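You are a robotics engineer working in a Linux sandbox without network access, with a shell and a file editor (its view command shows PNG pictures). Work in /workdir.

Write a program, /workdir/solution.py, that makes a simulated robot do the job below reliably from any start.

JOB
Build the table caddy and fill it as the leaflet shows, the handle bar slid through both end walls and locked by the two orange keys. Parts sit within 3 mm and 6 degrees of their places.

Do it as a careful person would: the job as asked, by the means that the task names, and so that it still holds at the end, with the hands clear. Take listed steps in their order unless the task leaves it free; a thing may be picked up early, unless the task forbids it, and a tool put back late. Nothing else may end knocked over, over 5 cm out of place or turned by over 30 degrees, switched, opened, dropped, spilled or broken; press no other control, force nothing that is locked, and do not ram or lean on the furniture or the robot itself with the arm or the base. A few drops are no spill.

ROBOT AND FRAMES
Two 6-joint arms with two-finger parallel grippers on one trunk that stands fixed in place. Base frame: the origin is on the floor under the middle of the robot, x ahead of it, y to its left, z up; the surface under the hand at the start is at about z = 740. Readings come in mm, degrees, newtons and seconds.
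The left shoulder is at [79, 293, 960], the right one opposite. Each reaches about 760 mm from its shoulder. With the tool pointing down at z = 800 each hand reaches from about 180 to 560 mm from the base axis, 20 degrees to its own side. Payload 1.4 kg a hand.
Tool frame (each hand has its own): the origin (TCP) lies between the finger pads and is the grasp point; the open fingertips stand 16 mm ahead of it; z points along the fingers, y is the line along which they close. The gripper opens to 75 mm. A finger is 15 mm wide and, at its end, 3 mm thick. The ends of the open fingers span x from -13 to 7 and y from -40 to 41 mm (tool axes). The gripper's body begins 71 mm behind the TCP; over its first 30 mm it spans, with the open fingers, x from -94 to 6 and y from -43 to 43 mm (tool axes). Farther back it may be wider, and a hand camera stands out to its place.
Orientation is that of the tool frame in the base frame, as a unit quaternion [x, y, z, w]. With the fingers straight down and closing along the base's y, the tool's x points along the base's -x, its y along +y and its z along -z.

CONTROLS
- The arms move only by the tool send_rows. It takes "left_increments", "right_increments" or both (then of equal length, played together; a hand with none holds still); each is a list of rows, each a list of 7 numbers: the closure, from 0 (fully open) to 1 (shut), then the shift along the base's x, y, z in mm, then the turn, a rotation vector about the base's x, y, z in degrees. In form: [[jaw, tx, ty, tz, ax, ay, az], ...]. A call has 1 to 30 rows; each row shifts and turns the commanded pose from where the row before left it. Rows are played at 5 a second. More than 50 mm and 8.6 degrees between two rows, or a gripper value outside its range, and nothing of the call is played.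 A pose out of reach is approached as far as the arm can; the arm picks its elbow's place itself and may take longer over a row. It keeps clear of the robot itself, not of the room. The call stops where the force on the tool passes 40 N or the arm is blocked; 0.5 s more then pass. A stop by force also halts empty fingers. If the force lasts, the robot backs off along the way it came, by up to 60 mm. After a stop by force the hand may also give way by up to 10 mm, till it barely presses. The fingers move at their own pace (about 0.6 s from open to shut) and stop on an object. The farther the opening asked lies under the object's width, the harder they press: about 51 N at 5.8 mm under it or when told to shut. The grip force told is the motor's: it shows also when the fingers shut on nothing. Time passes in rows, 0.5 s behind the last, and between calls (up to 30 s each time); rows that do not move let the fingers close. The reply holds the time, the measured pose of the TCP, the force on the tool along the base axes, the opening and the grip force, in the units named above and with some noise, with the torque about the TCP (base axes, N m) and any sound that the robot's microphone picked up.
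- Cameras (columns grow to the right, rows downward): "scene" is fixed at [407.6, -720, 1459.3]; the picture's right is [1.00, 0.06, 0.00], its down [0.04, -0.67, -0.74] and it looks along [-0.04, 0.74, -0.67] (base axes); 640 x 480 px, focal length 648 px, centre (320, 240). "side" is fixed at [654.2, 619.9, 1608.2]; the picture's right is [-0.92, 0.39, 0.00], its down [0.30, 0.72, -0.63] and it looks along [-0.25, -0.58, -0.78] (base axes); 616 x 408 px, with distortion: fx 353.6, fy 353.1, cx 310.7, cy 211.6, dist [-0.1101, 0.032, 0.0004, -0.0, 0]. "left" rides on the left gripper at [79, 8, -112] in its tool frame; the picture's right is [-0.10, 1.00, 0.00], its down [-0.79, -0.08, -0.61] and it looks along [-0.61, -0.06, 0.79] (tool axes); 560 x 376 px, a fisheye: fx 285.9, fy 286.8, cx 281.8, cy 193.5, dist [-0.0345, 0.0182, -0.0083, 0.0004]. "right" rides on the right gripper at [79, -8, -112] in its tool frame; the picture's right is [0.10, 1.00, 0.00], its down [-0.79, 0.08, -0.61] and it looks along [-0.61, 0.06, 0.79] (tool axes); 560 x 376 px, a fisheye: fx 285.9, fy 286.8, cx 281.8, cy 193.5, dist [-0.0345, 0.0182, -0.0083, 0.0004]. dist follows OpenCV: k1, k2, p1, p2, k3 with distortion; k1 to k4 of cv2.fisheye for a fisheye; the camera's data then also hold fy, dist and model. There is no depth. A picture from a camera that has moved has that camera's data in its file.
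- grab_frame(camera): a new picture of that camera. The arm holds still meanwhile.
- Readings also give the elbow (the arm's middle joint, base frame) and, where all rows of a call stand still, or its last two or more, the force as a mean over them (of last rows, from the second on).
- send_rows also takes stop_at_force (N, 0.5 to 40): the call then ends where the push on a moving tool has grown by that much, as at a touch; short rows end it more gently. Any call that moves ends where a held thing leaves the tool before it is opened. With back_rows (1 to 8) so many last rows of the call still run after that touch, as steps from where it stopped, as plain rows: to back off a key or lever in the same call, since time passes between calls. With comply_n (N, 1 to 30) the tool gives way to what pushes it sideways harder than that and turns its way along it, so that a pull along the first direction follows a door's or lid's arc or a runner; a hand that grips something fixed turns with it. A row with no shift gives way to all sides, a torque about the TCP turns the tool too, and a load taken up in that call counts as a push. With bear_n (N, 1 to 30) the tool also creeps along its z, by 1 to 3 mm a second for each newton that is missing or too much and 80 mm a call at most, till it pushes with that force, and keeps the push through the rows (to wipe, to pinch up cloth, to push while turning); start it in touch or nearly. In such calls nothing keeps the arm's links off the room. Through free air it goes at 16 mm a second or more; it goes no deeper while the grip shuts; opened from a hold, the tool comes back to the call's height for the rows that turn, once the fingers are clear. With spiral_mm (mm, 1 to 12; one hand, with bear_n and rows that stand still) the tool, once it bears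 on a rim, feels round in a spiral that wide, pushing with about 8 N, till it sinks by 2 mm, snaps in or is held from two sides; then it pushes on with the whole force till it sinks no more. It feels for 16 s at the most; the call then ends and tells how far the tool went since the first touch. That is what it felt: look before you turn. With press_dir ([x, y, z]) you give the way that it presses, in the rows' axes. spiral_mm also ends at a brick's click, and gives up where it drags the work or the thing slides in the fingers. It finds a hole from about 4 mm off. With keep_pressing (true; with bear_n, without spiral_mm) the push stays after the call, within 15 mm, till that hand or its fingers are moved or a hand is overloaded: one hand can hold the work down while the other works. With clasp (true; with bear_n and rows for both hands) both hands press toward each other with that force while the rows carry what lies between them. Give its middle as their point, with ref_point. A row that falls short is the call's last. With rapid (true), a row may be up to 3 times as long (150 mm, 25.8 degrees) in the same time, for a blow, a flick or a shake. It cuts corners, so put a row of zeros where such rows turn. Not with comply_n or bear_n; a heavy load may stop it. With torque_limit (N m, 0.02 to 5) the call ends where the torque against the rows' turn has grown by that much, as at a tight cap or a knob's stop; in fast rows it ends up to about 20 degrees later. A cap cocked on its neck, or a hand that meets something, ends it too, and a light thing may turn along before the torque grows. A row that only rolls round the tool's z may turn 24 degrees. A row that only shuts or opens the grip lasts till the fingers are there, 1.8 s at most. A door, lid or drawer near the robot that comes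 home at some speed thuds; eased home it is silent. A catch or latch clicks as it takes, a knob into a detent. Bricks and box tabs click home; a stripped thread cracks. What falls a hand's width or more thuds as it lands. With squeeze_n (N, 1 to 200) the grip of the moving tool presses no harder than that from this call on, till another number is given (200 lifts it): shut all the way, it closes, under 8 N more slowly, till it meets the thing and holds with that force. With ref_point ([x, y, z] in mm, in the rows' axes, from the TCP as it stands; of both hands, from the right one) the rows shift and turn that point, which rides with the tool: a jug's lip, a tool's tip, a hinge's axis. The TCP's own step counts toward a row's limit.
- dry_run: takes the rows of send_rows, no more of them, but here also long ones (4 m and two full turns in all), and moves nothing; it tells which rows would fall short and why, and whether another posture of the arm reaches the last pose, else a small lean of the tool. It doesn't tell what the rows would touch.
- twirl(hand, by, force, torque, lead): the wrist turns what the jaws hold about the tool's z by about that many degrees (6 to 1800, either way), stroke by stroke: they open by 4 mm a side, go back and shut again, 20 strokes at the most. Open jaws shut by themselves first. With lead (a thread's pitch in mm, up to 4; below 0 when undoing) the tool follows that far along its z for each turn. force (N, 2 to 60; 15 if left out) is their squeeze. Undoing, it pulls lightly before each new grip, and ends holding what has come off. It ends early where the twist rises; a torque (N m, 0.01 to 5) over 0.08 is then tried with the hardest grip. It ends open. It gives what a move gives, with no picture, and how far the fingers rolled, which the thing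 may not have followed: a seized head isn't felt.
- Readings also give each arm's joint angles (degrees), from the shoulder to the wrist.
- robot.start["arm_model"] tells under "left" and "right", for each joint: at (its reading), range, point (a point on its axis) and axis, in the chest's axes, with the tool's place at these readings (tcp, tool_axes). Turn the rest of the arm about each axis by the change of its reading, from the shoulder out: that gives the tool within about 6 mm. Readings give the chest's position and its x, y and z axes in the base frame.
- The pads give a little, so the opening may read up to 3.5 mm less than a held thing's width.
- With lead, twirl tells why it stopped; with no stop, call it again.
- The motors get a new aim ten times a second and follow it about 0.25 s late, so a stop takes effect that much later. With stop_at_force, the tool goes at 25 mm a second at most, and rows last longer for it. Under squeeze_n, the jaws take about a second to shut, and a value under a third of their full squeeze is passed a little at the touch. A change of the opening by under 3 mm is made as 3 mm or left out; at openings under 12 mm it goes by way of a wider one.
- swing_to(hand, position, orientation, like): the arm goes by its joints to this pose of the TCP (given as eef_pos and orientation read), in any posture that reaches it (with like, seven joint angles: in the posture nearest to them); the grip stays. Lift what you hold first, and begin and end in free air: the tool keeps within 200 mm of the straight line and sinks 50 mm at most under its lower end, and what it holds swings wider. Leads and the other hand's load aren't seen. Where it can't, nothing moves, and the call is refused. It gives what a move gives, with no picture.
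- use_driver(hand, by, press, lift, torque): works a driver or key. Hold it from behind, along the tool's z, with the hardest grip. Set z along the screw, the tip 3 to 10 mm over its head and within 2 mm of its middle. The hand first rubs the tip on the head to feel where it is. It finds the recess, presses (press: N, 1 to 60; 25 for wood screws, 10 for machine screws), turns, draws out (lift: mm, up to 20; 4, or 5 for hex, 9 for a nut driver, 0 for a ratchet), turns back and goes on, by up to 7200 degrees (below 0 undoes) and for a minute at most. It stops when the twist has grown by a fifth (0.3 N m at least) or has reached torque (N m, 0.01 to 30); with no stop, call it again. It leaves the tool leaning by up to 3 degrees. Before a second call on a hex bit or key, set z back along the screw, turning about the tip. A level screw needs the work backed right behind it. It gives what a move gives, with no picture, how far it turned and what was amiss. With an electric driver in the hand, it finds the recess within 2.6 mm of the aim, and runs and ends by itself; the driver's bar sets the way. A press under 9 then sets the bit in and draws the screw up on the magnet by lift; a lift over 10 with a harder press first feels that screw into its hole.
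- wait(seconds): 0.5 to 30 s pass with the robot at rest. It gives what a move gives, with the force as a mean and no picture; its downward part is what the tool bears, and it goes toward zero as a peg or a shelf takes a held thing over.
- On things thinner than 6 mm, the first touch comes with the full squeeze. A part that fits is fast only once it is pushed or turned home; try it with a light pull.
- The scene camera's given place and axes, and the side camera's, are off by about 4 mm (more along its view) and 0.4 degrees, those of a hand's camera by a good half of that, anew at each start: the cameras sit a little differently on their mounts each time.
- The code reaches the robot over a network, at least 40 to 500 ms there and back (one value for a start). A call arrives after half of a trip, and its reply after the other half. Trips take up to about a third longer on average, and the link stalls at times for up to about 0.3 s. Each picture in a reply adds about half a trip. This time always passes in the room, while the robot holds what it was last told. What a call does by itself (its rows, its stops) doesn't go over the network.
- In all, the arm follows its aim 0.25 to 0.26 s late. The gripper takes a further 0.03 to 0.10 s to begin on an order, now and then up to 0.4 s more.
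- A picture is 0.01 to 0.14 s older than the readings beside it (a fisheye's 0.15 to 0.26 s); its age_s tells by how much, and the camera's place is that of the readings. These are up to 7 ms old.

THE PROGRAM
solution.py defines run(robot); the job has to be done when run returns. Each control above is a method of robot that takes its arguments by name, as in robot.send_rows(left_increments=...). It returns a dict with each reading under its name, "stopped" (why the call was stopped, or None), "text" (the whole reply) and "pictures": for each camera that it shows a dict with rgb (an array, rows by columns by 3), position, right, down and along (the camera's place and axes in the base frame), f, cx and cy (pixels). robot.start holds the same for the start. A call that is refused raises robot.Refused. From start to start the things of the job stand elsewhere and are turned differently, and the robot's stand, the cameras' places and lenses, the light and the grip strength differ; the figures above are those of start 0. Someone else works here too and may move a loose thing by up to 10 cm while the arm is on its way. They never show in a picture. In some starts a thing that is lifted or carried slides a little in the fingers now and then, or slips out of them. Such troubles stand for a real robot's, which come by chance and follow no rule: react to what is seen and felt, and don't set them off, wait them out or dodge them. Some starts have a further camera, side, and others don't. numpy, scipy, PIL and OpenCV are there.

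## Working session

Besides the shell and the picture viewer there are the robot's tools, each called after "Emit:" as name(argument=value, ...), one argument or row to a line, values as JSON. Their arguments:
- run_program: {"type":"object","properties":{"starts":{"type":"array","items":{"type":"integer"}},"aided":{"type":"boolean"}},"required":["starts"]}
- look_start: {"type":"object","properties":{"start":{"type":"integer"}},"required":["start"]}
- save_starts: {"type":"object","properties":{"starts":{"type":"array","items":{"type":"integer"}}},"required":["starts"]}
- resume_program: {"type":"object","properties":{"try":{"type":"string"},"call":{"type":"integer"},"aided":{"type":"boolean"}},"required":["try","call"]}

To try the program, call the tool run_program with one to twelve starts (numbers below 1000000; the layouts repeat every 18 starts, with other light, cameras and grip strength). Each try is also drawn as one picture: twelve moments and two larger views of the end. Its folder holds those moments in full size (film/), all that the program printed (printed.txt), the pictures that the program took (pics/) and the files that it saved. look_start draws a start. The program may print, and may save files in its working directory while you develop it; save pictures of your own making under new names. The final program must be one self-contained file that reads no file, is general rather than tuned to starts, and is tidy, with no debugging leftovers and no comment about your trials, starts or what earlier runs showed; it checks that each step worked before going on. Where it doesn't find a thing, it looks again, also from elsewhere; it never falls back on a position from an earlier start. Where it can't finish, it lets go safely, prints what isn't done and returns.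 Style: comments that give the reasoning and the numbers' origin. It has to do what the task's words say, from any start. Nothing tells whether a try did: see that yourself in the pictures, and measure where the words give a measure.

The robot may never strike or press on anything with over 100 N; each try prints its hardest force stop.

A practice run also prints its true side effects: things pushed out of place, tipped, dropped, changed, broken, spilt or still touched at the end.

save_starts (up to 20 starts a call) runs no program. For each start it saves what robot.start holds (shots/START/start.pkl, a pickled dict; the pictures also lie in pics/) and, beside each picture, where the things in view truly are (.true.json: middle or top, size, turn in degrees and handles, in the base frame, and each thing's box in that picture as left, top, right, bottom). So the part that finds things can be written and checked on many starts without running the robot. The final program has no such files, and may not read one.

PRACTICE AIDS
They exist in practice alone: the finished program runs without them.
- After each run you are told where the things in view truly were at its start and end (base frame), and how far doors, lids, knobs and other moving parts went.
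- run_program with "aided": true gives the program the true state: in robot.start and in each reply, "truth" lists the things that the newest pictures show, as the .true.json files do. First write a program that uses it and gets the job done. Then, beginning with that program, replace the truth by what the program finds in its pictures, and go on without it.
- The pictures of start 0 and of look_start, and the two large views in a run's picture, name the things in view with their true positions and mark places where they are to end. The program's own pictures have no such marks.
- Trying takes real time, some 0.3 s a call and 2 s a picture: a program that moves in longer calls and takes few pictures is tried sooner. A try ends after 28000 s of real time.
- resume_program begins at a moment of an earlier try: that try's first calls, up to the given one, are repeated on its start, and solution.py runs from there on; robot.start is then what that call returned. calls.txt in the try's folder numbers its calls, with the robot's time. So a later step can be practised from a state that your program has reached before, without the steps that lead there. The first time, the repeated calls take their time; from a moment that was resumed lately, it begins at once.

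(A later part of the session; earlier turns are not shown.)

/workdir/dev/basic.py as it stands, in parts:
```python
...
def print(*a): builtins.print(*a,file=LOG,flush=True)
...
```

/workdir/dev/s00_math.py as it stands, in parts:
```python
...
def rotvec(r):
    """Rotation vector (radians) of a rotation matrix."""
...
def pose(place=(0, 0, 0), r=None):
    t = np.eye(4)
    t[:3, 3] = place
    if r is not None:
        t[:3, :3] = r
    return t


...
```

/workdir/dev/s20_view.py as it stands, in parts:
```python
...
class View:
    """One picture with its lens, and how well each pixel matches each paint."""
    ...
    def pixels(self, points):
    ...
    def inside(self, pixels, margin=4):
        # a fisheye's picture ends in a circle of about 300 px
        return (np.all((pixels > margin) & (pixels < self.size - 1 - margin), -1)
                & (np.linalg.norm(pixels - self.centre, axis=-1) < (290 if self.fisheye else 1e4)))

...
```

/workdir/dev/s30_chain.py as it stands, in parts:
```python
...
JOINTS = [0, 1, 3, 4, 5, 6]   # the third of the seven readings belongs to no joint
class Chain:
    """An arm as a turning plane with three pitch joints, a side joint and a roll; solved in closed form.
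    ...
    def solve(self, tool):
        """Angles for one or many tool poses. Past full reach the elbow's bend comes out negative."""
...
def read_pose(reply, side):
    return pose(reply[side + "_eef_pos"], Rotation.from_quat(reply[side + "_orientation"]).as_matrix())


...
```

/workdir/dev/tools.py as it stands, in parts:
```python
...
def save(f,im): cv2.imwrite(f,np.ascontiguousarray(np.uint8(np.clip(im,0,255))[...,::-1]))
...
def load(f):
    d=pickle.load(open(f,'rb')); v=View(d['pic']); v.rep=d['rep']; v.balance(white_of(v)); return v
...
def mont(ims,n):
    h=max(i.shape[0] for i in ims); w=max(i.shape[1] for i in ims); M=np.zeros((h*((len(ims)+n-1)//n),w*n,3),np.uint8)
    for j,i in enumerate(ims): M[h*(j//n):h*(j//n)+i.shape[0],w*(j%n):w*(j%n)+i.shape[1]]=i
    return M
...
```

Emit:
run_program(
  starts=[0,1,2,3,4,5,6,7,8],
)

```text
start 0: the program ran to its end; ended at 18 s after 16 calls; force stops 0; side effects: none; picture: runs/009_start0/film.png
truly, at the start (base frame, mm): caddy base middle [450.0, 62.0, 746.0], turned 137.0 degrees; side wall middle [425.0, 250.0, 778.0], turned -90.0 degrees; side wall middle [515.0, 250.0, 778.0], turned -90.0 degrees; tabbed divider middle [470.0, 250.0, 778.0], turned -90.0 degrees; cross divider middle [425.0, -155.0, 770.0], turned -90.0 degrees; end wall middle [470.0, -155.0, 815.0], turned -90.0 degrees; end wall middle [515.0, -155.0, 815.0], turned -90.0 degrees; handle bar middle [325.0, -130.0, 758.0], turned -90.0 degrees; orange key middle [363.0, -295.0, 770.0], turned -90.0 degrees; orange key middle [407.0, -295.0, 770.0], turned -90.0 degrees; salt shaker middle [285.0, 369.0, 780.0], turned -113.0 degrees; pepper shaker middle [573.0, 254.0, 780.0], turned -10.0 degrees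; sauce bottle middle [284.0, 30.0, 791.0], turned 45.0 degrees; mustard bottle middle [562.0, 413.0, 791.0], turned -79.0 degrees; leaflet middle [717.0, -36.0, 873.0], turned -75.0 degrees
truly, at the end (base frame, mm): caddy base middle [450.0, 62.0, 746.0], turned 137.0 degrees; side wall middle [425.0, 250.0, 778.0], turned -90.0 degrees; side wall middle [515.0, 250.0, 778.0], turned -90.0 degrees; tabbed divider middle [470.0, 250.0, 778.0], turned -90.0 degrees; cross divider middle [425.0, -155.0, 770.0], turned -90.0 degrees; end wall middle [470.0, -155.0, 815.0], turned -90.0 degrees; end wall middle [515.0, -155.0, 815.0], turned -90.0 degrees; handle bar middle [325.0, -130.0, 758.0], turned -90.0 degrees; orange key middle [363.0, -295.0, 770.0], turned -90.0 degrees; orange key middle [407.0, -295.0, 770.0], turned -90.0 degrees; salt shaker middle [285.0, 369.0, 780.0], turned -113.0 degrees; pepper shaker middle [573.0, 254.0, 780.0], turned -10.0 degrees; sauce bottle middle [284.0, 30.0, 791.0], turned 45.0 degrees; mustard bottle middle [562.0, 413.0, 791.0], turned -79.0 degrees; red letter v middle [365.0, -540.0, 783.0], turned -90.0 degrees; red letter i middle [425.0, -540.0, 783.0], turned -90.0 degrees

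start 1: the program ran to its end; ended at 20 s after 16 calls; force stops 0; side effects: none; picture: runs/009_start1/film.png
truly, at the start (base frame, mm): caddy base middle [362.0, -34.0, 746.0], turned -75.0 degrees; side wall middle [475.0, 200.0, 778.0], turned -90.0 degrees; side wall middle [565.0, 200.0, 778.0], turned -90.0 degrees; tabbed divider middle [520.0, 200.0, 778.0], turned -90.0 degrees; cross divider middle [475.0, -205.0, 770.0], turned -90.0 degrees; end wall middle [520.0, -205.0, 815.0], turned -90.0 degrees; end wall middle [565.0, -205.0, 815.0], turned -90.0 degrees; handle bar middle [376.0, -175.0, 758.0], turned -92.0 degrees; orange key middle [413.0, -345.0, 770.0], turned -90.0 degrees; orange key middle [457.0, -345.0, 770.0], turned -90.0 degrees; salt shaker middle [587.0, -56.0, 780.0], turned -56.0 degrees; pepper shaker middle [324.0, 263.0, 780.0], turned -170.0 degrees; sauce bottle middle [509.0, 34.0, 791.0], turned -64.0 degrees; mustard bottle middle [360.0, 403.0, 791.0], turned 55.0 degrees; red letter v middle [415.0, -590.0, 783.0], turned -90.0 degrees; red letter i middle [475.0, -590.0, 783.0], turned -90.0 degrees
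truly, at the end (base frame, mm): caddy base middle [362.0, -34.0, 746.0], turned -75.0 degrees; side wall middle [475.0, 200.0, 778.0], turned -90.0 degrees; side wall middle [565.0, 200.0, 778.0], turned -90.0 degrees; tabbed divider middle [520.0, 200.0, 778.0], turned -90.0 degrees; cross divider middle [475.0, -205.0, 770.0], turned -90.0 degrees; end wall middle [520.0, -205.0, 815.0], turned -90.0 degrees; end wall middle [565.0, -205.0, 815.0], turned -90.0 degrees; handle bar middle [376.0, -175.0, 758.0], turned -92.0 degrees; orange key middle [413.0, -345.0, 770.0], turned -90.0 degrees; orange key middle [457.0, -345.0, 770.0], turned -90.0 degrees; salt shaker middle [587.0, -56.0, 780.0], turned -56.0 degrees; pepper shaker middle [324.0, 263.0, 780.0], turned -170.0 degrees; sauce bottle middle [509.0, 34.0, 791.0], turned -64.0 degrees; mustard bottle middle [360.0, 403.0, 791.0], turned 55.0 degrees; red letter v middle [415.0, -590.0, 783.0], turned -90.0 degrees; red letter i middle [475.0, -590.0, 783.0], turned -90.0 degrees

start 2: the program ran to its end; ended at 18 s after 16 calls; force stops 0; side effects: none; picture: runs/009_start2/film.png
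truly, at the start (base frame, mm): caddy base middle [353.0, 31.0, 746.0], turned 130.0 degrees; side wall middle [475.0, 250.0, 778.0], turned -90.0 degrees; side wall middle [565.0, 250.0, 778.0], turned -90.0 degrees; tabbed divider middle [520.0, 250.0, 778.0], turned -90.0 degrees; cross divider middle [475.0, -155.0, 770.0], turned -90.0 degrees; end wall middle [520.0, -155.0, 815.0], turned -90.0 degrees; end wall middle [565.0, -155.0, 815.0], turned -90.0 degrees; handle bar middle [375.0, -130.0, 758.0], turned -90.0 degrees; orange key middle [413.0, -295.0, 770.0], turned -90.0 degrees; orange key middle [457.0, -295.0, 770.0], turned -90.0 degrees; salt shaker middle [546.0, 405.0, 780.0], turned 41.0 degrees; pepper shaker middle [622.0, 245.0, 780.0], turned 137.0 degrees; sauce bottle middle [357.0, 231.0, 791.0], turned 12.0 degrees; mustard bottle middle [398.0, 323.0, 791.0], turned -6.0 degrees; leaflet middle [708.0, -44.0, 873.0], turned -83.0 degrees
truly, at the end (base frame, mm): caddy base middle [353.0, 31.0, 746.0], turned 130.0 degrees; side wall middle [475.0, 250.0, 778.0], turned -90.0 degrees; side wall middle [565.0, 250.0, 778.0], turned -90.0 degrees; tabbed divider middle [520.0, 250.0, 778.0], turned -90.0 degrees; cross divider middle [475.0, -155.0, 770.0], turned -90.0 degrees; end wall middle [520.0, -155.0, 815.0], turned -90.0 degrees; end wall middle [565.0, -155.0, 815.0], turned -90.0 degrees; handle bar middle [375.0, -130.0, 758.0], turned -90.0 degrees; orange key middle [413.0, -295.0, 770.0], turned -90.0 degrees; orange key middle [457.0, -295.0, 770.0], turned -90.0 degrees; salt shaker middle [546.0, 405.0, 780.0], turned 41.0 degrees; pepper shaker middle [622.0, 245.0, 780.0], turned 137.0 degrees; sauce bottle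 middle [357.0, 231.0, 791.0], turned 12.0 degrees; mustard bottle middle [398.0, 323.0, 791.0], turned -6.0 degrees; red letter v middle [415.0, -540.0, 783.0], turned -90.0 degrees; red letter i middle [475.0, -540.0, 783.0], turned -90.0 degrees

start 3: the program ran to its end; ended at 20 s after 16 calls; force stops 0; side effects: none; picture: runs/009_start3/film.png
truly, at the start (base frame, mm): caddy base middle [480.0, 111.0, 746.0], turned -34.0 degrees; side wall middle [525.0, 300.0, 778.0], turned -90.0 degrees; side wall middle [615.0, 300.0, 778.0], turned -90.0 degrees; tabbed divider middle [570.0, 300.0, 778.0], turned -90.0 degrees; cross divider middle [525.0, -105.0, 770.0], turned -90.0 degrees; end wall middle [570.0, -105.0, 815.0], turned -90.0 degrees; end wall middle [615.0, -105.0, 815.0], turned -90.0 degrees; handle bar middle [425.0, -80.0, 758.0], turned -90.0 degrees; orange key middle [463.0, -245.0, 770.0], turned -90.0 degrees; orange key middle [507.0, -245.0, 770.0], turned -90.0 degrees; salt shaker middle [653.0, 84.0, 780.0], turned 158.0 degrees; pepper shaker middle [417.0, 509.0, 780.0], turned 44.0 degrees; sauce bottle middle [628.0, 473.0, 791.0], turned -154.0 degrees; mustard bottle middle [433.0, 304.0, 791.0], turned -62.0 degrees; red letter v middle [465.0, -490.0, 783.0], turned -90.0 degrees; red letter s middle [465.0, -550.0, 783.0], turned -90.0 degrees
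truly, at the end (base frame, mm): caddy base middle [480.0, 111.0, 746.0], turned -34.0 degrees; side wall middle [525.0, 300.0, 778.0], turned -90.0 degrees; side wall middle [615.0, 300.0, 778.0], turned -90.0 degrees; tabbed divider middle [570.0, 300.0, 778.0], turned -90.0 degrees; cross divider middle [525.0, -105.0, 770.0], turned -90.0 degrees; end wall middle [570.0, -105.0, 815.0], turned -90.0 degrees; end wall middle [615.0, -105.0, 815.0], turned -90.0 degrees; handle bar middle [425.0, -80.0, 758.0], turned -90.0 degrees; orange key middle [463.0, -245.0, 770.0], turned -90.0 degrees; orange key middle [507.0, -245.0, 770.0], turned -90.0 degrees; salt shaker middle [653.0, 84.0, 780.0], turned 158.0 degrees; pepper shaker middle [417.0, 509.0, 780.0], turned 44.0 degrees; sauce bottle middle [628.0, 473.0, 791.0], turned -154.0 degrees; mustard bottle middle [433.0, 304.0, 791.0], turned -62.0 degrees; red letter v middle [465.0, -490.0, 783.0], turned -90.0 degrees; red letter i middle [525.0, -490.0, 783.0], turned -90.0 degrees

start 4: the program ran to its end; ended at 20 s after 16 calls; force stops 0; side effects: none; picture: runs/009_start4/film.png
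truly, at the start (base frame, mm): caddy base middle [339.0, 6.0, 746.0], turned 180.0 degrees; side wall middle [425.0, 200.0, 778.0], turned -90.0 degrees; side wall middle [515.0, 200.0, 778.0], turned -90.0 degrees; tabbed divider middle [470.0, 200.0, 778.0], turned -90.0 degrees; cross divider middle [425.0, -205.0, 770.0], turned -90.0 degrees; end wall middle [470.0, -205.0, 815.0], turned -90.0 degrees; end wall middle [515.0, -205.0, 815.0], turned -90.0 degrees; handle bar middle [325.0, -180.0, 758.0], turned -90.0 degrees; orange key middle [363.0, -345.0, 770.0], turned -90.0 degrees; orange key middle [407.0, -345.0, 770.0], turned -90.0 degrees; salt shaker middle [255.0, 154.0, 780.0], turned 157.0 degrees; pepper shaker middle [354.0, 388.0, 780.0], turned 112.0 degrees; sauce bottle middle [256.0, 274.0, 791.0], turned 112.0 degrees; mustard bottle middle [429.0, 376.0, 791.0], turned -60.0 degrees; leaflet middle [723.0, 84.0, 873.0], turned -96.0 degrees
truly, at the end (base frame, mm): caddy base middle [339.0, 6.0, 746.0], turned 180.0 degrees; side wall middle [425.0, 200.0, 778.0], turned -90.0 degrees; side wall middle [515.0, 200.0, 778.0], turned -90.0 degrees; tabbed divider middle [470.0, 200.0, 778.0], turned -90.0 degrees; cross divider middle [425.0, -205.0, 770.0], turned -90.0 degrees; end wall middle [470.0, -205.0, 815.0], turned -90.0 degrees; end wall middle [515.0, -205.0, 815.0], turned -90.0 degrees; handle bar middle [325.0, -180.0, 758.0], turned -90.0 degrees; orange key middle [363.0, -345.0, 770.0], turned -90.0 degrees; orange key middle [407.0, -345.0, 770.0], turned -90.0 degrees; salt shaker middle [255.0, 154.0, 780.0], turned 157.0 degrees; pepper shaker middle [354.0, 388.0, 780.0], turned 112.0 degrees; sauce bottle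 middle [256.0, 274.0, 791.0], turned 112.0 degrees; mustard bottle middle [429.0, 376.0, 791.0], turned -60.0 degrees; red letter v middle [365.0, -590.0, 783.0], turned -90.0 degrees; red letter i middle [425.0, -590.0, 783.0], turned -90.0 degrees

start 5: the program ran to its end; ended at 16 s after 16 calls; force stops 0; side effects: none; picture: runs/009_start5/film.png
truly, at the start (base frame, mm): caddy base middle [488.0, 89.0, 746.0], turned 88.0 degrees; side wall middle [425.0, 300.0, 778.0], turned -90.0 degrees; side wall middle [515.0, 300.0, 778.0], turned -90.0 degrees; tabbed divider middle [470.0, 300.0, 778.0], turned -90.0 degrees; cross divider middle [425.0, -105.0, 770.0], turned -90.0 degrees; end wall middle [470.0, -105.0, 815.0], turned -90.0 degrees; end wall middle [515.0, -105.0, 815.0], turned -90.0 degrees; handle bar middle [325.0, -80.0, 758.0], turned -90.0 degrees; orange key middle [363.0, -245.0, 770.0], turned -90.0 degrees; orange key middle [407.0, -245.0, 770.0], turned -90.0 degrees; salt shaker middle [319.0, 196.0, 780.0], turned 36.0 degrees; pepper shaker middle [288.0, 388.0, 780.0], turned 34.0 degrees; sauce bottle middle [323.0, 79.0, 791.0], turned -144.0 degrees; mustard bottle middle [345.0, 312.0, 791.0], turned 62.0 degrees; red letter v middle [365.0, -490.0, 783.0], turned -90.0 degrees; red letter i middle [425.0, -490.0, 783.0], turned -90.0 degrees
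truly, at the end (base frame, mm): caddy base middle [488.0, 89.0, 746.0], turned 88.0 degrees; side wall middle [425.0, 300.0, 778.0], turned -90.0 degrees; side wall middle [515.0, 300.0, 778.0], turned -90.0 degrees; tabbed divider middle [470.0, 300.0, 778.0], turned -90.0 degrees; cross divider middle [425.0, -105.0, 770.0], turned -90.0 degrees; end wall middle [470.0, -105.0, 815.0], turned -90.0 degrees; end wall middle [515.0, -105.0, 815.0], turned -90.0 degrees; handle bar middle [325.0, -80.0, 758.0], turned -90.0 degrees; orange key middle [363.0, -245.0, 770.0], turned -90.0 degrees; orange key middle [407.0, -245.0, 770.0], turned -90.0 degrees; salt shaker middle [319.0, 196.0, 780.0], turned 36.0 degrees; pepper shaker middle [288.0, 388.0, 780.0], turned 34.0 degrees; sauce bottle middle [323.0, 79.0, 791.0], turned -144.0 degrees; mustard bottle middle [345.0, 312.0, 791.0], turned 62.0 degrees; red letter v middle [365.0, -490.0, 783.0], turned -90.0 degrees; red letter i middle [425.0, -490.0, 783.0], turned -90.0 degrees

start 6: the program ran to its end; ended at 20 s after 16 calls; force stops 0; side effects: none; picture: runs/009_start6/film.png
truly, at the start (base frame, mm): caddy base middle [347.0, -86.0, 746.0], turned 24.0 degrees; side wall middle [475.0, 150.0, 778.0], turned -90.0 degrees; side wall middle [565.0, 150.0, 778.0], turned -90.0 degrees; tabbed divider middle [520.0, 150.0, 778.0], turned -90.0 degrees; cross divider middle [475.0, -255.0, 770.0], turned -90.0 degrees; end wall middle [520.0, -255.0, 815.0], turned -90.0 degrees; end wall middle [565.0, -255.0, 815.0], turned -90.0 degrees; handle bar middle [375.0, -230.0, 758.0], turned -90.0 degrees; orange key middle [413.0, -395.0, 770.0], turned -90.0 degrees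; orange key middle [457.0, -395.0, 770.0], turned -90.0 degrees; salt shaker middle [371.0, 67.0, 780.0], turned 128.0 degrees; pepper shaker middle [361.0, 362.0, 780.0], turned -102.0 degrees; sauce bottle middle [297.0, 112.0, 791.0], turned 7.0 degrees; mustard bottle middle [519.0, 315.0, 791.0], turned 80.0 degrees; leaflet middle [748.0, -121.0, 873.0], turned -76.0 degrees
truly, at the end (base frame, mm): caddy base middle [347.0, -86.0, 746.0], turned 24.0 degrees; side wall middle [475.0, 150.0, 778.0], turned -90.0 degrees; side wall middle [565.0, 150.0, 778.0], turned -90.0 degrees; tabbed divider middle [520.0, 150.0, 778.0], turned -90.0 degrees; cross divider middle [475.0, -255.0, 770.0], turned -90.0 degrees; end wall middle [520.0, -255.0, 815.0], turned -90.0 degrees; end wall middle [565.0, -255.0, 815.0], turned -90.0 degrees; handle bar middle [375.0, -230.0, 758.0], turned -90.0 degrees; orange key middle [413.0, -395.0, 770.0], turned -90.0 degrees; orange key middle [457.0, -395.0, 770.0], turned -90.0 degrees; salt shaker middle [371.0, 67.0, 780.0], turned 128.0 degrees; pepper shaker middle [361.0, 362.0, 780.0], turned -102.0 degrees; sauce bottle middle [297.0, 112.0, 791.0], turned 7.0 degrees; mustard bottle middle [519.0, 315.0, 791.0], turned 80.0 degrees; red letter v middle [415.0, -640.0, 783.0], turned -90.0 degrees; red letter i middle [475.0, -640.0, 783.0], turned -90.0 degrees

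start 7: the program ran to its end; ended at 15 s after 16 calls; force stops 0; side effects: none; picture: runs/009_start7/film.png
truly, at the start (base frame, mm): caddy base middle [470.0, 97.0, 746.0], turned 106.0 degrees; side wall middle [425.0, 300.0, 778.0], turned -90.0 degrees; side wall middle [515.0, 300.0, 778.0], turned -90.0 degrees; tabbed divider middle [470.0, 300.0, 778.0], turned -90.0 degrees; cross divider middle [425.0, -105.0, 770.0], turned -90.0 degrees; end wall middle [470.0, -105.0, 815.0], turned -90.0 degrees; end wall middle [515.0, -105.0, 815.0], turned -90.0 degrees; handle bar middle [325.0, -80.0, 758.0], turned -90.0 degrees; orange key middle [363.0, -245.0, 770.0], turned -90.0 degrees; orange key middle [407.0, -245.0, 770.0], turned -90.0 degrees; salt shaker middle [269.0, 480.0, 780.0], turned 68.0 degrees; pepper shaker middle [566.0, 234.0, 780.0], turned 6.0 degrees; sauce bottle middle [316.0, 140.0, 791.0], turned -169.0 degrees; mustard bottle middle [288.0, 359.0, 791.0], turned -95.0 degrees; red letter v middle [365.0, -490.0, 783.0], turned -90.0 degrees; red letter i middle [425.0, -490.0, 783.0], turned -90.0 degrees
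truly, at the end (base frame, mm): caddy base middle [470.0, 97.0, 746.0], turned 106.0 degrees; side wall middle [425.0, 300.0, 778.0], turned -90.0 degrees; side wall middle [515.0, 300.0, 778.0], turned -90.0 degrees; tabbed divider middle [470.0, 300.0, 778.0], turned -90.0 degrees; cross divider middle [425.0, -105.0, 770.0], turned -90.0 degrees; end wall middle [470.0, -105.0, 815.0], turned -90.0 degrees; end wall middle [515.0, -105.0, 815.0], turned -90.0 degrees; handle bar middle [325.0, -80.0, 758.0], turned -90.0 degrees; orange key middle [363.0, -245.0, 770.0], turned -90.0 degrees; orange key middle [407.0, -245.0, 770.0], turned -90.0 degrees; salt shaker middle [269.0, 480.0, 780.0], turned 68.0 degrees; pepper shaker middle [566.0, 234.0, 780.0], turned 6.0 degrees; sauce bottle middle [316.0, 140.0, 791.0], turned -169.0 degrees; mustard bottle middle [288.0, 359.0, 791.0], turned -95.0 degrees; red letter v middle [365.0, -490.0, 783.0], turned -90.0 degrees; red letter i middle [425.0, -490.0, 783.0], turned -90.0 degrees

start 8: the program ran to its end; ended at 25 s after 16 calls; force stops 0; side effects: none; picture: runs/009_start8/film.png
truly, at the start (base frame, mm): caddy base middle [330.0, 71.0, 746.0], turned 79.0 degrees; side wall middle [425.0, 300.0, 778.0], turned -90.0 degrees; side wall middle [515.0, 300.0, 778.0], turned -90.0 degrees; tabbed divider middle [470.0, 300.0, 778.0], turned -90.0 degrees; cross divider middle [425.0, -105.0, 770.0], turned -90.0 degrees; end wall middle [470.0, -105.0, 815.0], turned -90.0 degrees; end wall middle [515.0, -105.0, 815.0], turned -90.0 degrees; handle bar middle [325.0, -80.0, 758.0], turned -90.0 degrees; orange key middle [363.0, -245.0, 770.0], turned -90.0 degrees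; orange key middle [407.0, -245.0, 770.0], turned -90.0 degrees; salt shaker middle [267.0, 507.0, 780.0], turned -7.0 degrees; pepper shaker middle [284.0, 322.0, 780.0], turned 141.0 degrees; sauce bottle middle [578.0, 211.0, 791.0], turned -166.0 degrees; mustard bottle middle [408.0, 428.0, 791.0], turned 128.0 degrees; red letter v middle [365.0, -490.0, 783.0], turned -90.0 degrees
truly, at the end (base frame, mm): caddy base middle [330.0, 71.0, 746.0], turned 79.0 degrees; side wall middle [425.0, 300.0, 778.0], turned -90.0 degrees; side wall middle [515.0, 300.0, 778.0], turned -90.0 degrees; tabbed divider middle [470.0, 300.0, 778.0], turned -90.0 degrees; cross divider middle [425.0, -105.0, 770.0], turned -90.0 degrees; end wall middle [470.0, -105.0, 815.0], turned -90.0 degrees; end wall middle [515.0, -105.0, 815.0], turned -90.0 degrees; handle bar middle [325.0, -80.0, 758.0], turned -90.0 degrees; orange key middle [363.0, -245.0, 770.0], turned -90.0 degrees; orange key middle [407.0, -245.0, 770.0], turned -90.0 degrees; salt shaker middle [267.0, 507.0, 780.0], turned -7.0 degrees; pepper shaker middle [284.0, 322.0, 780.0], turned 141.0 degrees; sauce bottle middle [578.0, 211.0, 791.0], turned -166.0 degrees; mustard bottle middle [408.0, 428.0, 791.0], turned 128.0 degrees; red letter v middle [365.0, -490.0, 783.0], turned -90.0 degrees; red letter i middle [425.0, -490.0, 783.0], turned -90.0 degrees
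```

```bash
cd /workdir; export OMP_NUM_THREADS=1
cat > tmp/sv.py <<'E'
import sys,pickle; sys.path.insert(0,'dev')
from tools import *
ims=[]
for s in sys.argv[1:]:
    d=pickle.load(open(f'runs/009_start{s}/survey.pk','rb'))
    for c in ('left','right'): ims+=[v['pic']['rgb'][:280][::-1,::-1] for v in d['views'] if v['cam']==c]
M=mont(ims,5); save('tmp/a.png',cv2.resize(M,None,fx=.7,fy=.7,interpolation=cv2.INTER_AREA))
E
python tmp/sv.py 3 4 8
```

```text
(no output)
```

View /workdir/tmp/a.png

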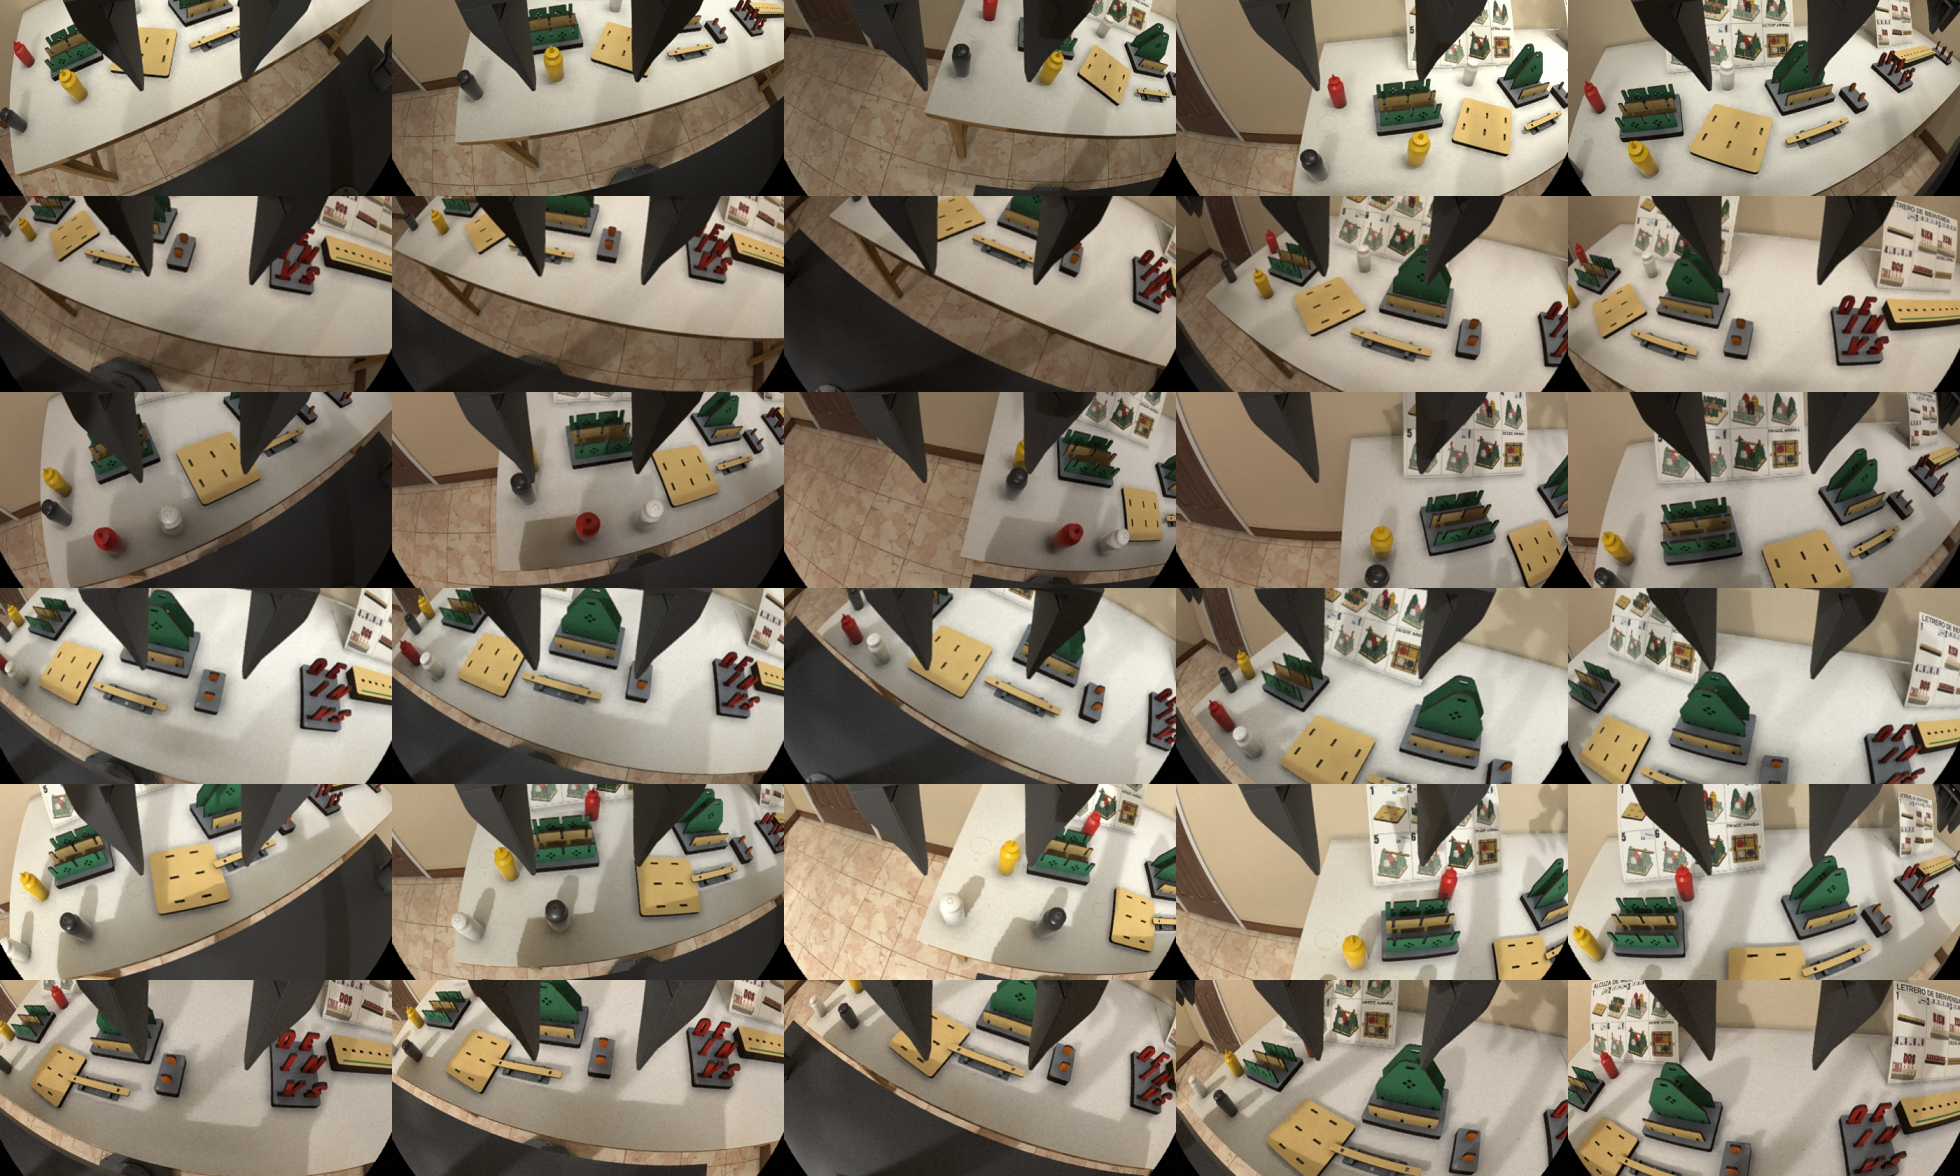

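```bash
cd /workdir; export OMP_NUM_THREADS=1; cat > tmp/truth.py <<'E'
import json,glob
SH={0:(0,0),1:(50,-50),2:(50,0),3:(100,50),4:(0,-50),5:(0,50),6:(50,-100),7:(0,50),8:(0,50),9:(50,50),10:(0,50),11:(50,0),12:(50,100),13:(100,-50),14:(0,-100),15:(50,50),16:(0,50),17:(100,50)}
def truth(s):
    T={}
    for f in glob.glob(f'/workdir/shots/{s%18}/pics/*.true.json'):
        for t in json.load(open(f))['things']: T[t['name']]=(*t['centre'],t['yaw'])
    return T
E
cat > tmp/sv2.py <<'E'
import sys,pickle; sys.path[:0]=['dev','tmp']
from tools import *
from truth import *
ims=[]
for s in range(9):
    d=pickle.load(open(f'runs/009_start{s}/survey.pk','rb')); p=np.array(truth(s)['salt shaker'][:3]); row=[]
    for v in d['views']:
        V=View(v['pic']); px=V.pixels(p)
        if V.inside(px,20) and np.linalg.norm(V.pose[:3,3]-p)<(560 if v['cam']!='scene' else 2000):
            im=cv2.copyMakeBorder(v['pic']['rgb'],60,60,60,60,0); x,y=np.int32(px)+60; c=im[y-55:y+55,x-55:x+55]
            row.append(cv2.resize(c[::-1,::-1] if v['cam']!='scene' else c,None,fx=2,fy=2,interpolation=cv2.INTER_CUBIC))
    ims+=(row+[0*row[0]]*8)[:7]
save('tmp/a.png',mont(ims,7))
E
python tmp/sv2.py
```

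```text
(no output)
```

View /workdir/tmp/a.png

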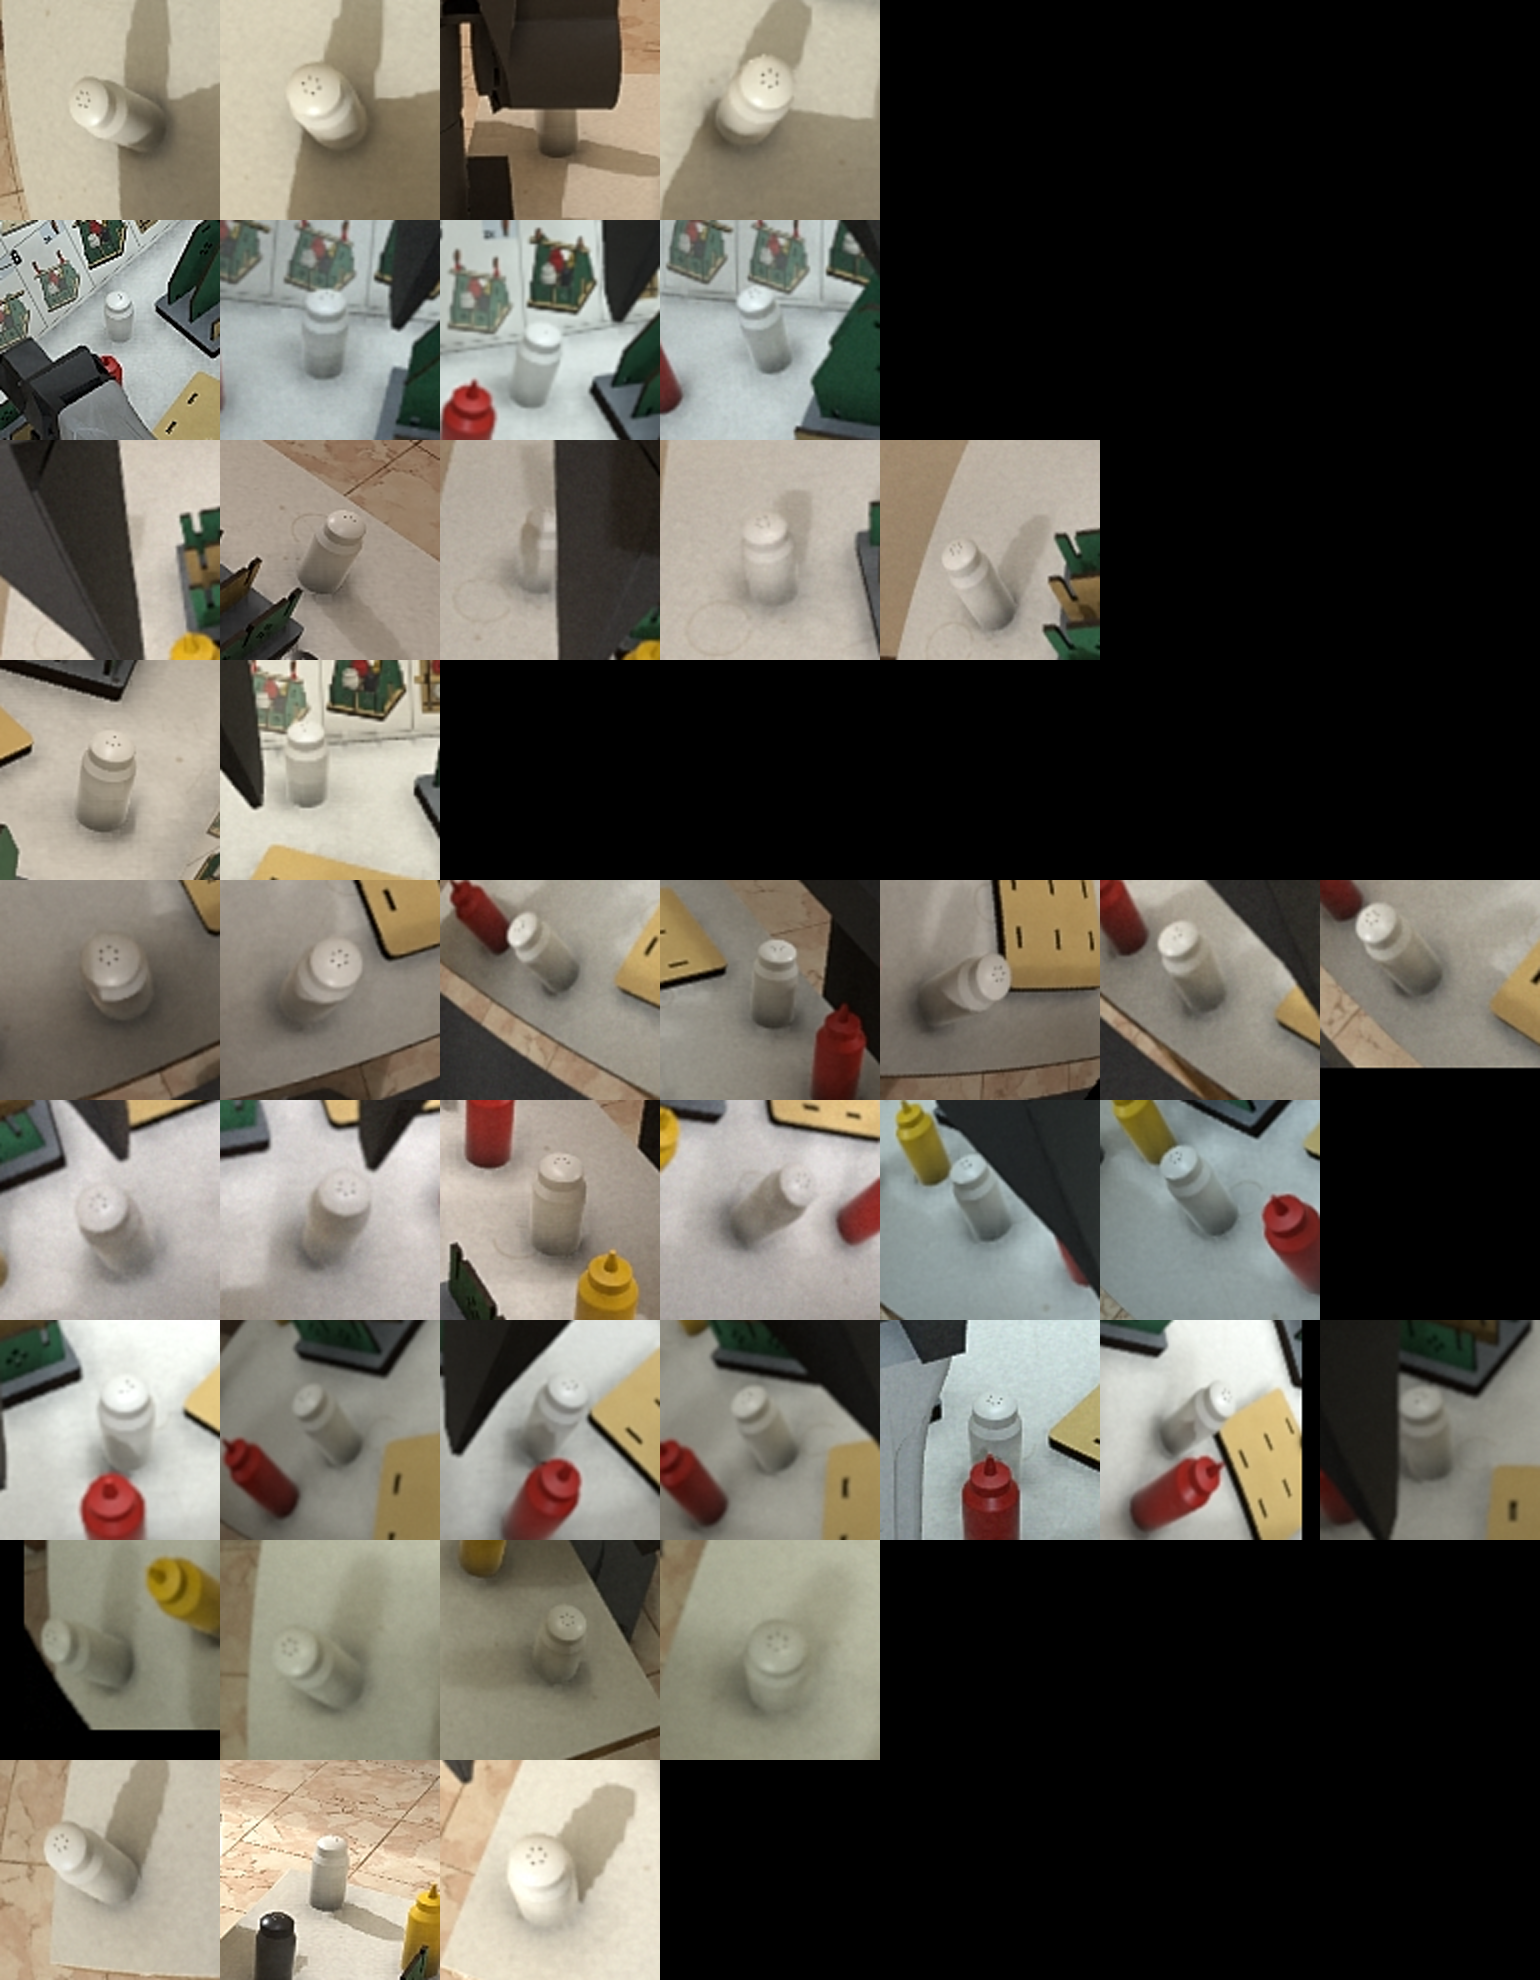

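```bash
cd /workdir; export OMP_NUM_THREADS=1; cat > tmp/m.py <<'E'
import sys,pickle; sys.path[:0]=['dev','tmp']
from s30_chain import *
np.set_printoptions(precision=3,suppress=True,linewidth=190)
d=pickle.load(open('runs/009_start3/survey.pk','rb')); st=d['start']
v=d['views'][0]; print({k:x for k,x in v['rep'].items()}); print({k:x for k,x in v['pic'].items() if k!='rgb'})
for side in ('left','right'):
  ch=Chain(st['arm_model'][side],st['chest position'])
  for v in d['views']:
    if v['cam']==side:
        T=read_pose(v['rep'],side); M=inv(T)@View(v['pic']).told; q=ch.solve(T); j=np.array(v['rep'][side+'_joint angles'])[JOINTS]
        print(M[:3,3],np.degrees(rotvec(M[:3,:3])),q-j*np.array([-1 if side=='left' else 1,1,0,0,0,0]),q[2]+j[2],q[3]-j[3],q[3]+j[3])
E
python tmp/m.py
```

```text
{'stopped': None, 'text': "t: 5.2\nleft_eef_pos: [209.9, 124.0, 1018.9]\nleft_orientation: [0.176, 0.984, -0.002, 0.0]\nleft_contact_force: [2.3, -1.8, 0.5]\nleft_mean force: [1.06, -1.45, 0.65]\nleft_moment: [-0.03, 0.02, -0.01]\nleft_gripper_width: 75.0\nleft_finger_force: 0.0\nleft_joint angles: [45.0, 0.1, 0.0, 95.7, 84.2, 89.9, 24.7]\nleft_elbow: [74.0, 285.9, 1224.0]\nright_eef_pos: [286.5, -327.7, 1017.3]\nright_orientation: [-0.048, 0.999, -0.003, -0.001]\nright_contact_force: [-0.5, -0.9, -1.3]\nright_mean force: [0.45, -0.51, -0.49]\nright_moment: [0.01, 0.02, 0.02]\nright_gripper_width: 75.0\nright_finger_force: 0.0\nright_joint angles: [-4.8, 0.4, 0.0, 95.8, 83.9, 90.3, -10.3]\nright_elbow: [82.1, -302.1, 1223.9]\nleft joints allow a turn about the tool's z of: [150.0, -90.0]\nright joints allow a turn about the tool's z of: [140.0, -110.0]\nchest position: [0.0, 0.0, 960.1]\nchest axes: [[1.0, 0.0, 0.0], [0.0, 1.0, 0.0], [0.0, 0.0, 1.0]]", 't': 5.2, 'left_eef_pos':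 [209.9, 124.0, 1018.9], 'left_orientation': [0.176, 0.984, -0.002, 0.0], 'left_contact_force': [2.3, -1.8, 0.5], 'left_mean force': [1.06, -1.45, 0.65], 'left_moment': [-0.03, 0.02, -0.01], 'left_gripper_width': 75.0, 'left_finger_force': 0.0, 'left_joint angles': [45.0, 0.1, 0.0, 95.7, 84.2, 89.9, 24.7], 'left_elbow': [74.0, 285.9, 1224.0], 'right_eef_pos': [286.5, -327.7, 1017.3], 'right_orientation': [-0.048, 0.999, -0.003, -0.001], 'right_contact_force': [-0.5, -0.9, -1.3], 'right_mean force': [0.45, -0.51, -0.49], 'right_moment': [0.01, 0.02, 0.02], 'right_gripper_width': 75.0, 'right_finger_force': 0.0, 'right_joint angles': [-4.8, 0.4, 0.0, 95.8, 83.9, 90.3, -10.3], 'right_elbow': [82.1, -302.1, 1223.9], "left joints allow a turn about the tool's z of": [150.0, -90.0], "right joints allow a turn about the tool's z of": [140.0, -110.0], 'chest position': [0.0, 0.0, 960.1], 'chest axes': [[1.0, 0.0, 0.0], [0.0, 1.0, 0.0], [0.0, 0.0, 1.0]], 'pictures': {}}
{'position': array([ 138. ,  158.8, 1131.7]), 'right': array([ 0.437,  0.899, -0.003]), 'down': array([ 0.712, -0.344,  0.612]), 'along': array([ 0.55 , -0.27 , -0.791]), 'f': 285.9, 'cx': 281.8, 'cy': 193.5, 'fy': 286.8, 'dist': array([-0.035,  0.018, -0.008,  0.   ]), 'model': 'fisheye', 'age_s': 0.242}
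[  79.426    7.275 -112.886] [-28.436 -31.314  91.851] [  0.093  -0.088  81.975  97.883   0.188 -24.625] 177.6748867291164 13.68257254003521 182.08257254003522
[  79.113    7.728 -112.854] [-28.376 -31.454  91.91 ] [-0.    -0.009 89.843 99.755 -0.356 -0.957] 193.4431966152689 13.755042407841032 185.75504240784102
[  79.297    7.555 -112.533] [-28.353 -31.533  91.891] [ 0.033  0.031 82.304 98.258 -0.476 19.402] 178.40412934318852 13.757902086604759 182.75790208660476
[  78.781    7.475 -112.74 ] [-28.348 -31.466  91.775] [-0.012 -0.142 74.886 85.591 -0.031 10.11 ] 163.38646085700267 13.690769929978586 157.4907699299786
[  79.103    7.475 -112.44 ] [-28.481 -31.526  91.71 ] [ -0.031   0.04   72.716  83.082   0.149 -19.599] 159.21575809599173 13.782337323583604 152.3823373235836
[  79.272   -8.518 -111.371] [-30.576 -27.731  81.167] [  0.051  -0.057  82.062  97.663   0.356 -10.25 ] 177.86185911667923 13.763412765328098 181.5634127653281
[  79.355   -8.588 -111.441] [-30.499 -27.776  81.19 ] [-0.017 -0.033 90.286 99.399 -0.063  9.481] 194.1855935632737 13.69948430009876 185.09948430009877
[  79.919   -8.486 -111.084] [-30.558 -27.855  81.254] [-0.034  0.078 82.257 98.421 -0.288 29.636] 178.25746050338395 13.821401681678935 183.02140168167892
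[  79.93    -9.075 -111.408] [-30.631 -27.759  81.09 ] [ 0.089  0.099 71.874 83.598 -0.078 20.205] 157.5735516813765 13.798001440590468 153.39800144059046
[  80.381   -8.589 -112.137] [-30.531 -27.907  81.168] [-0.083 -0.065 74.603 84.726  0.086  0.468] 162.903341728169 13.626361686647428 155.82636168664743
```

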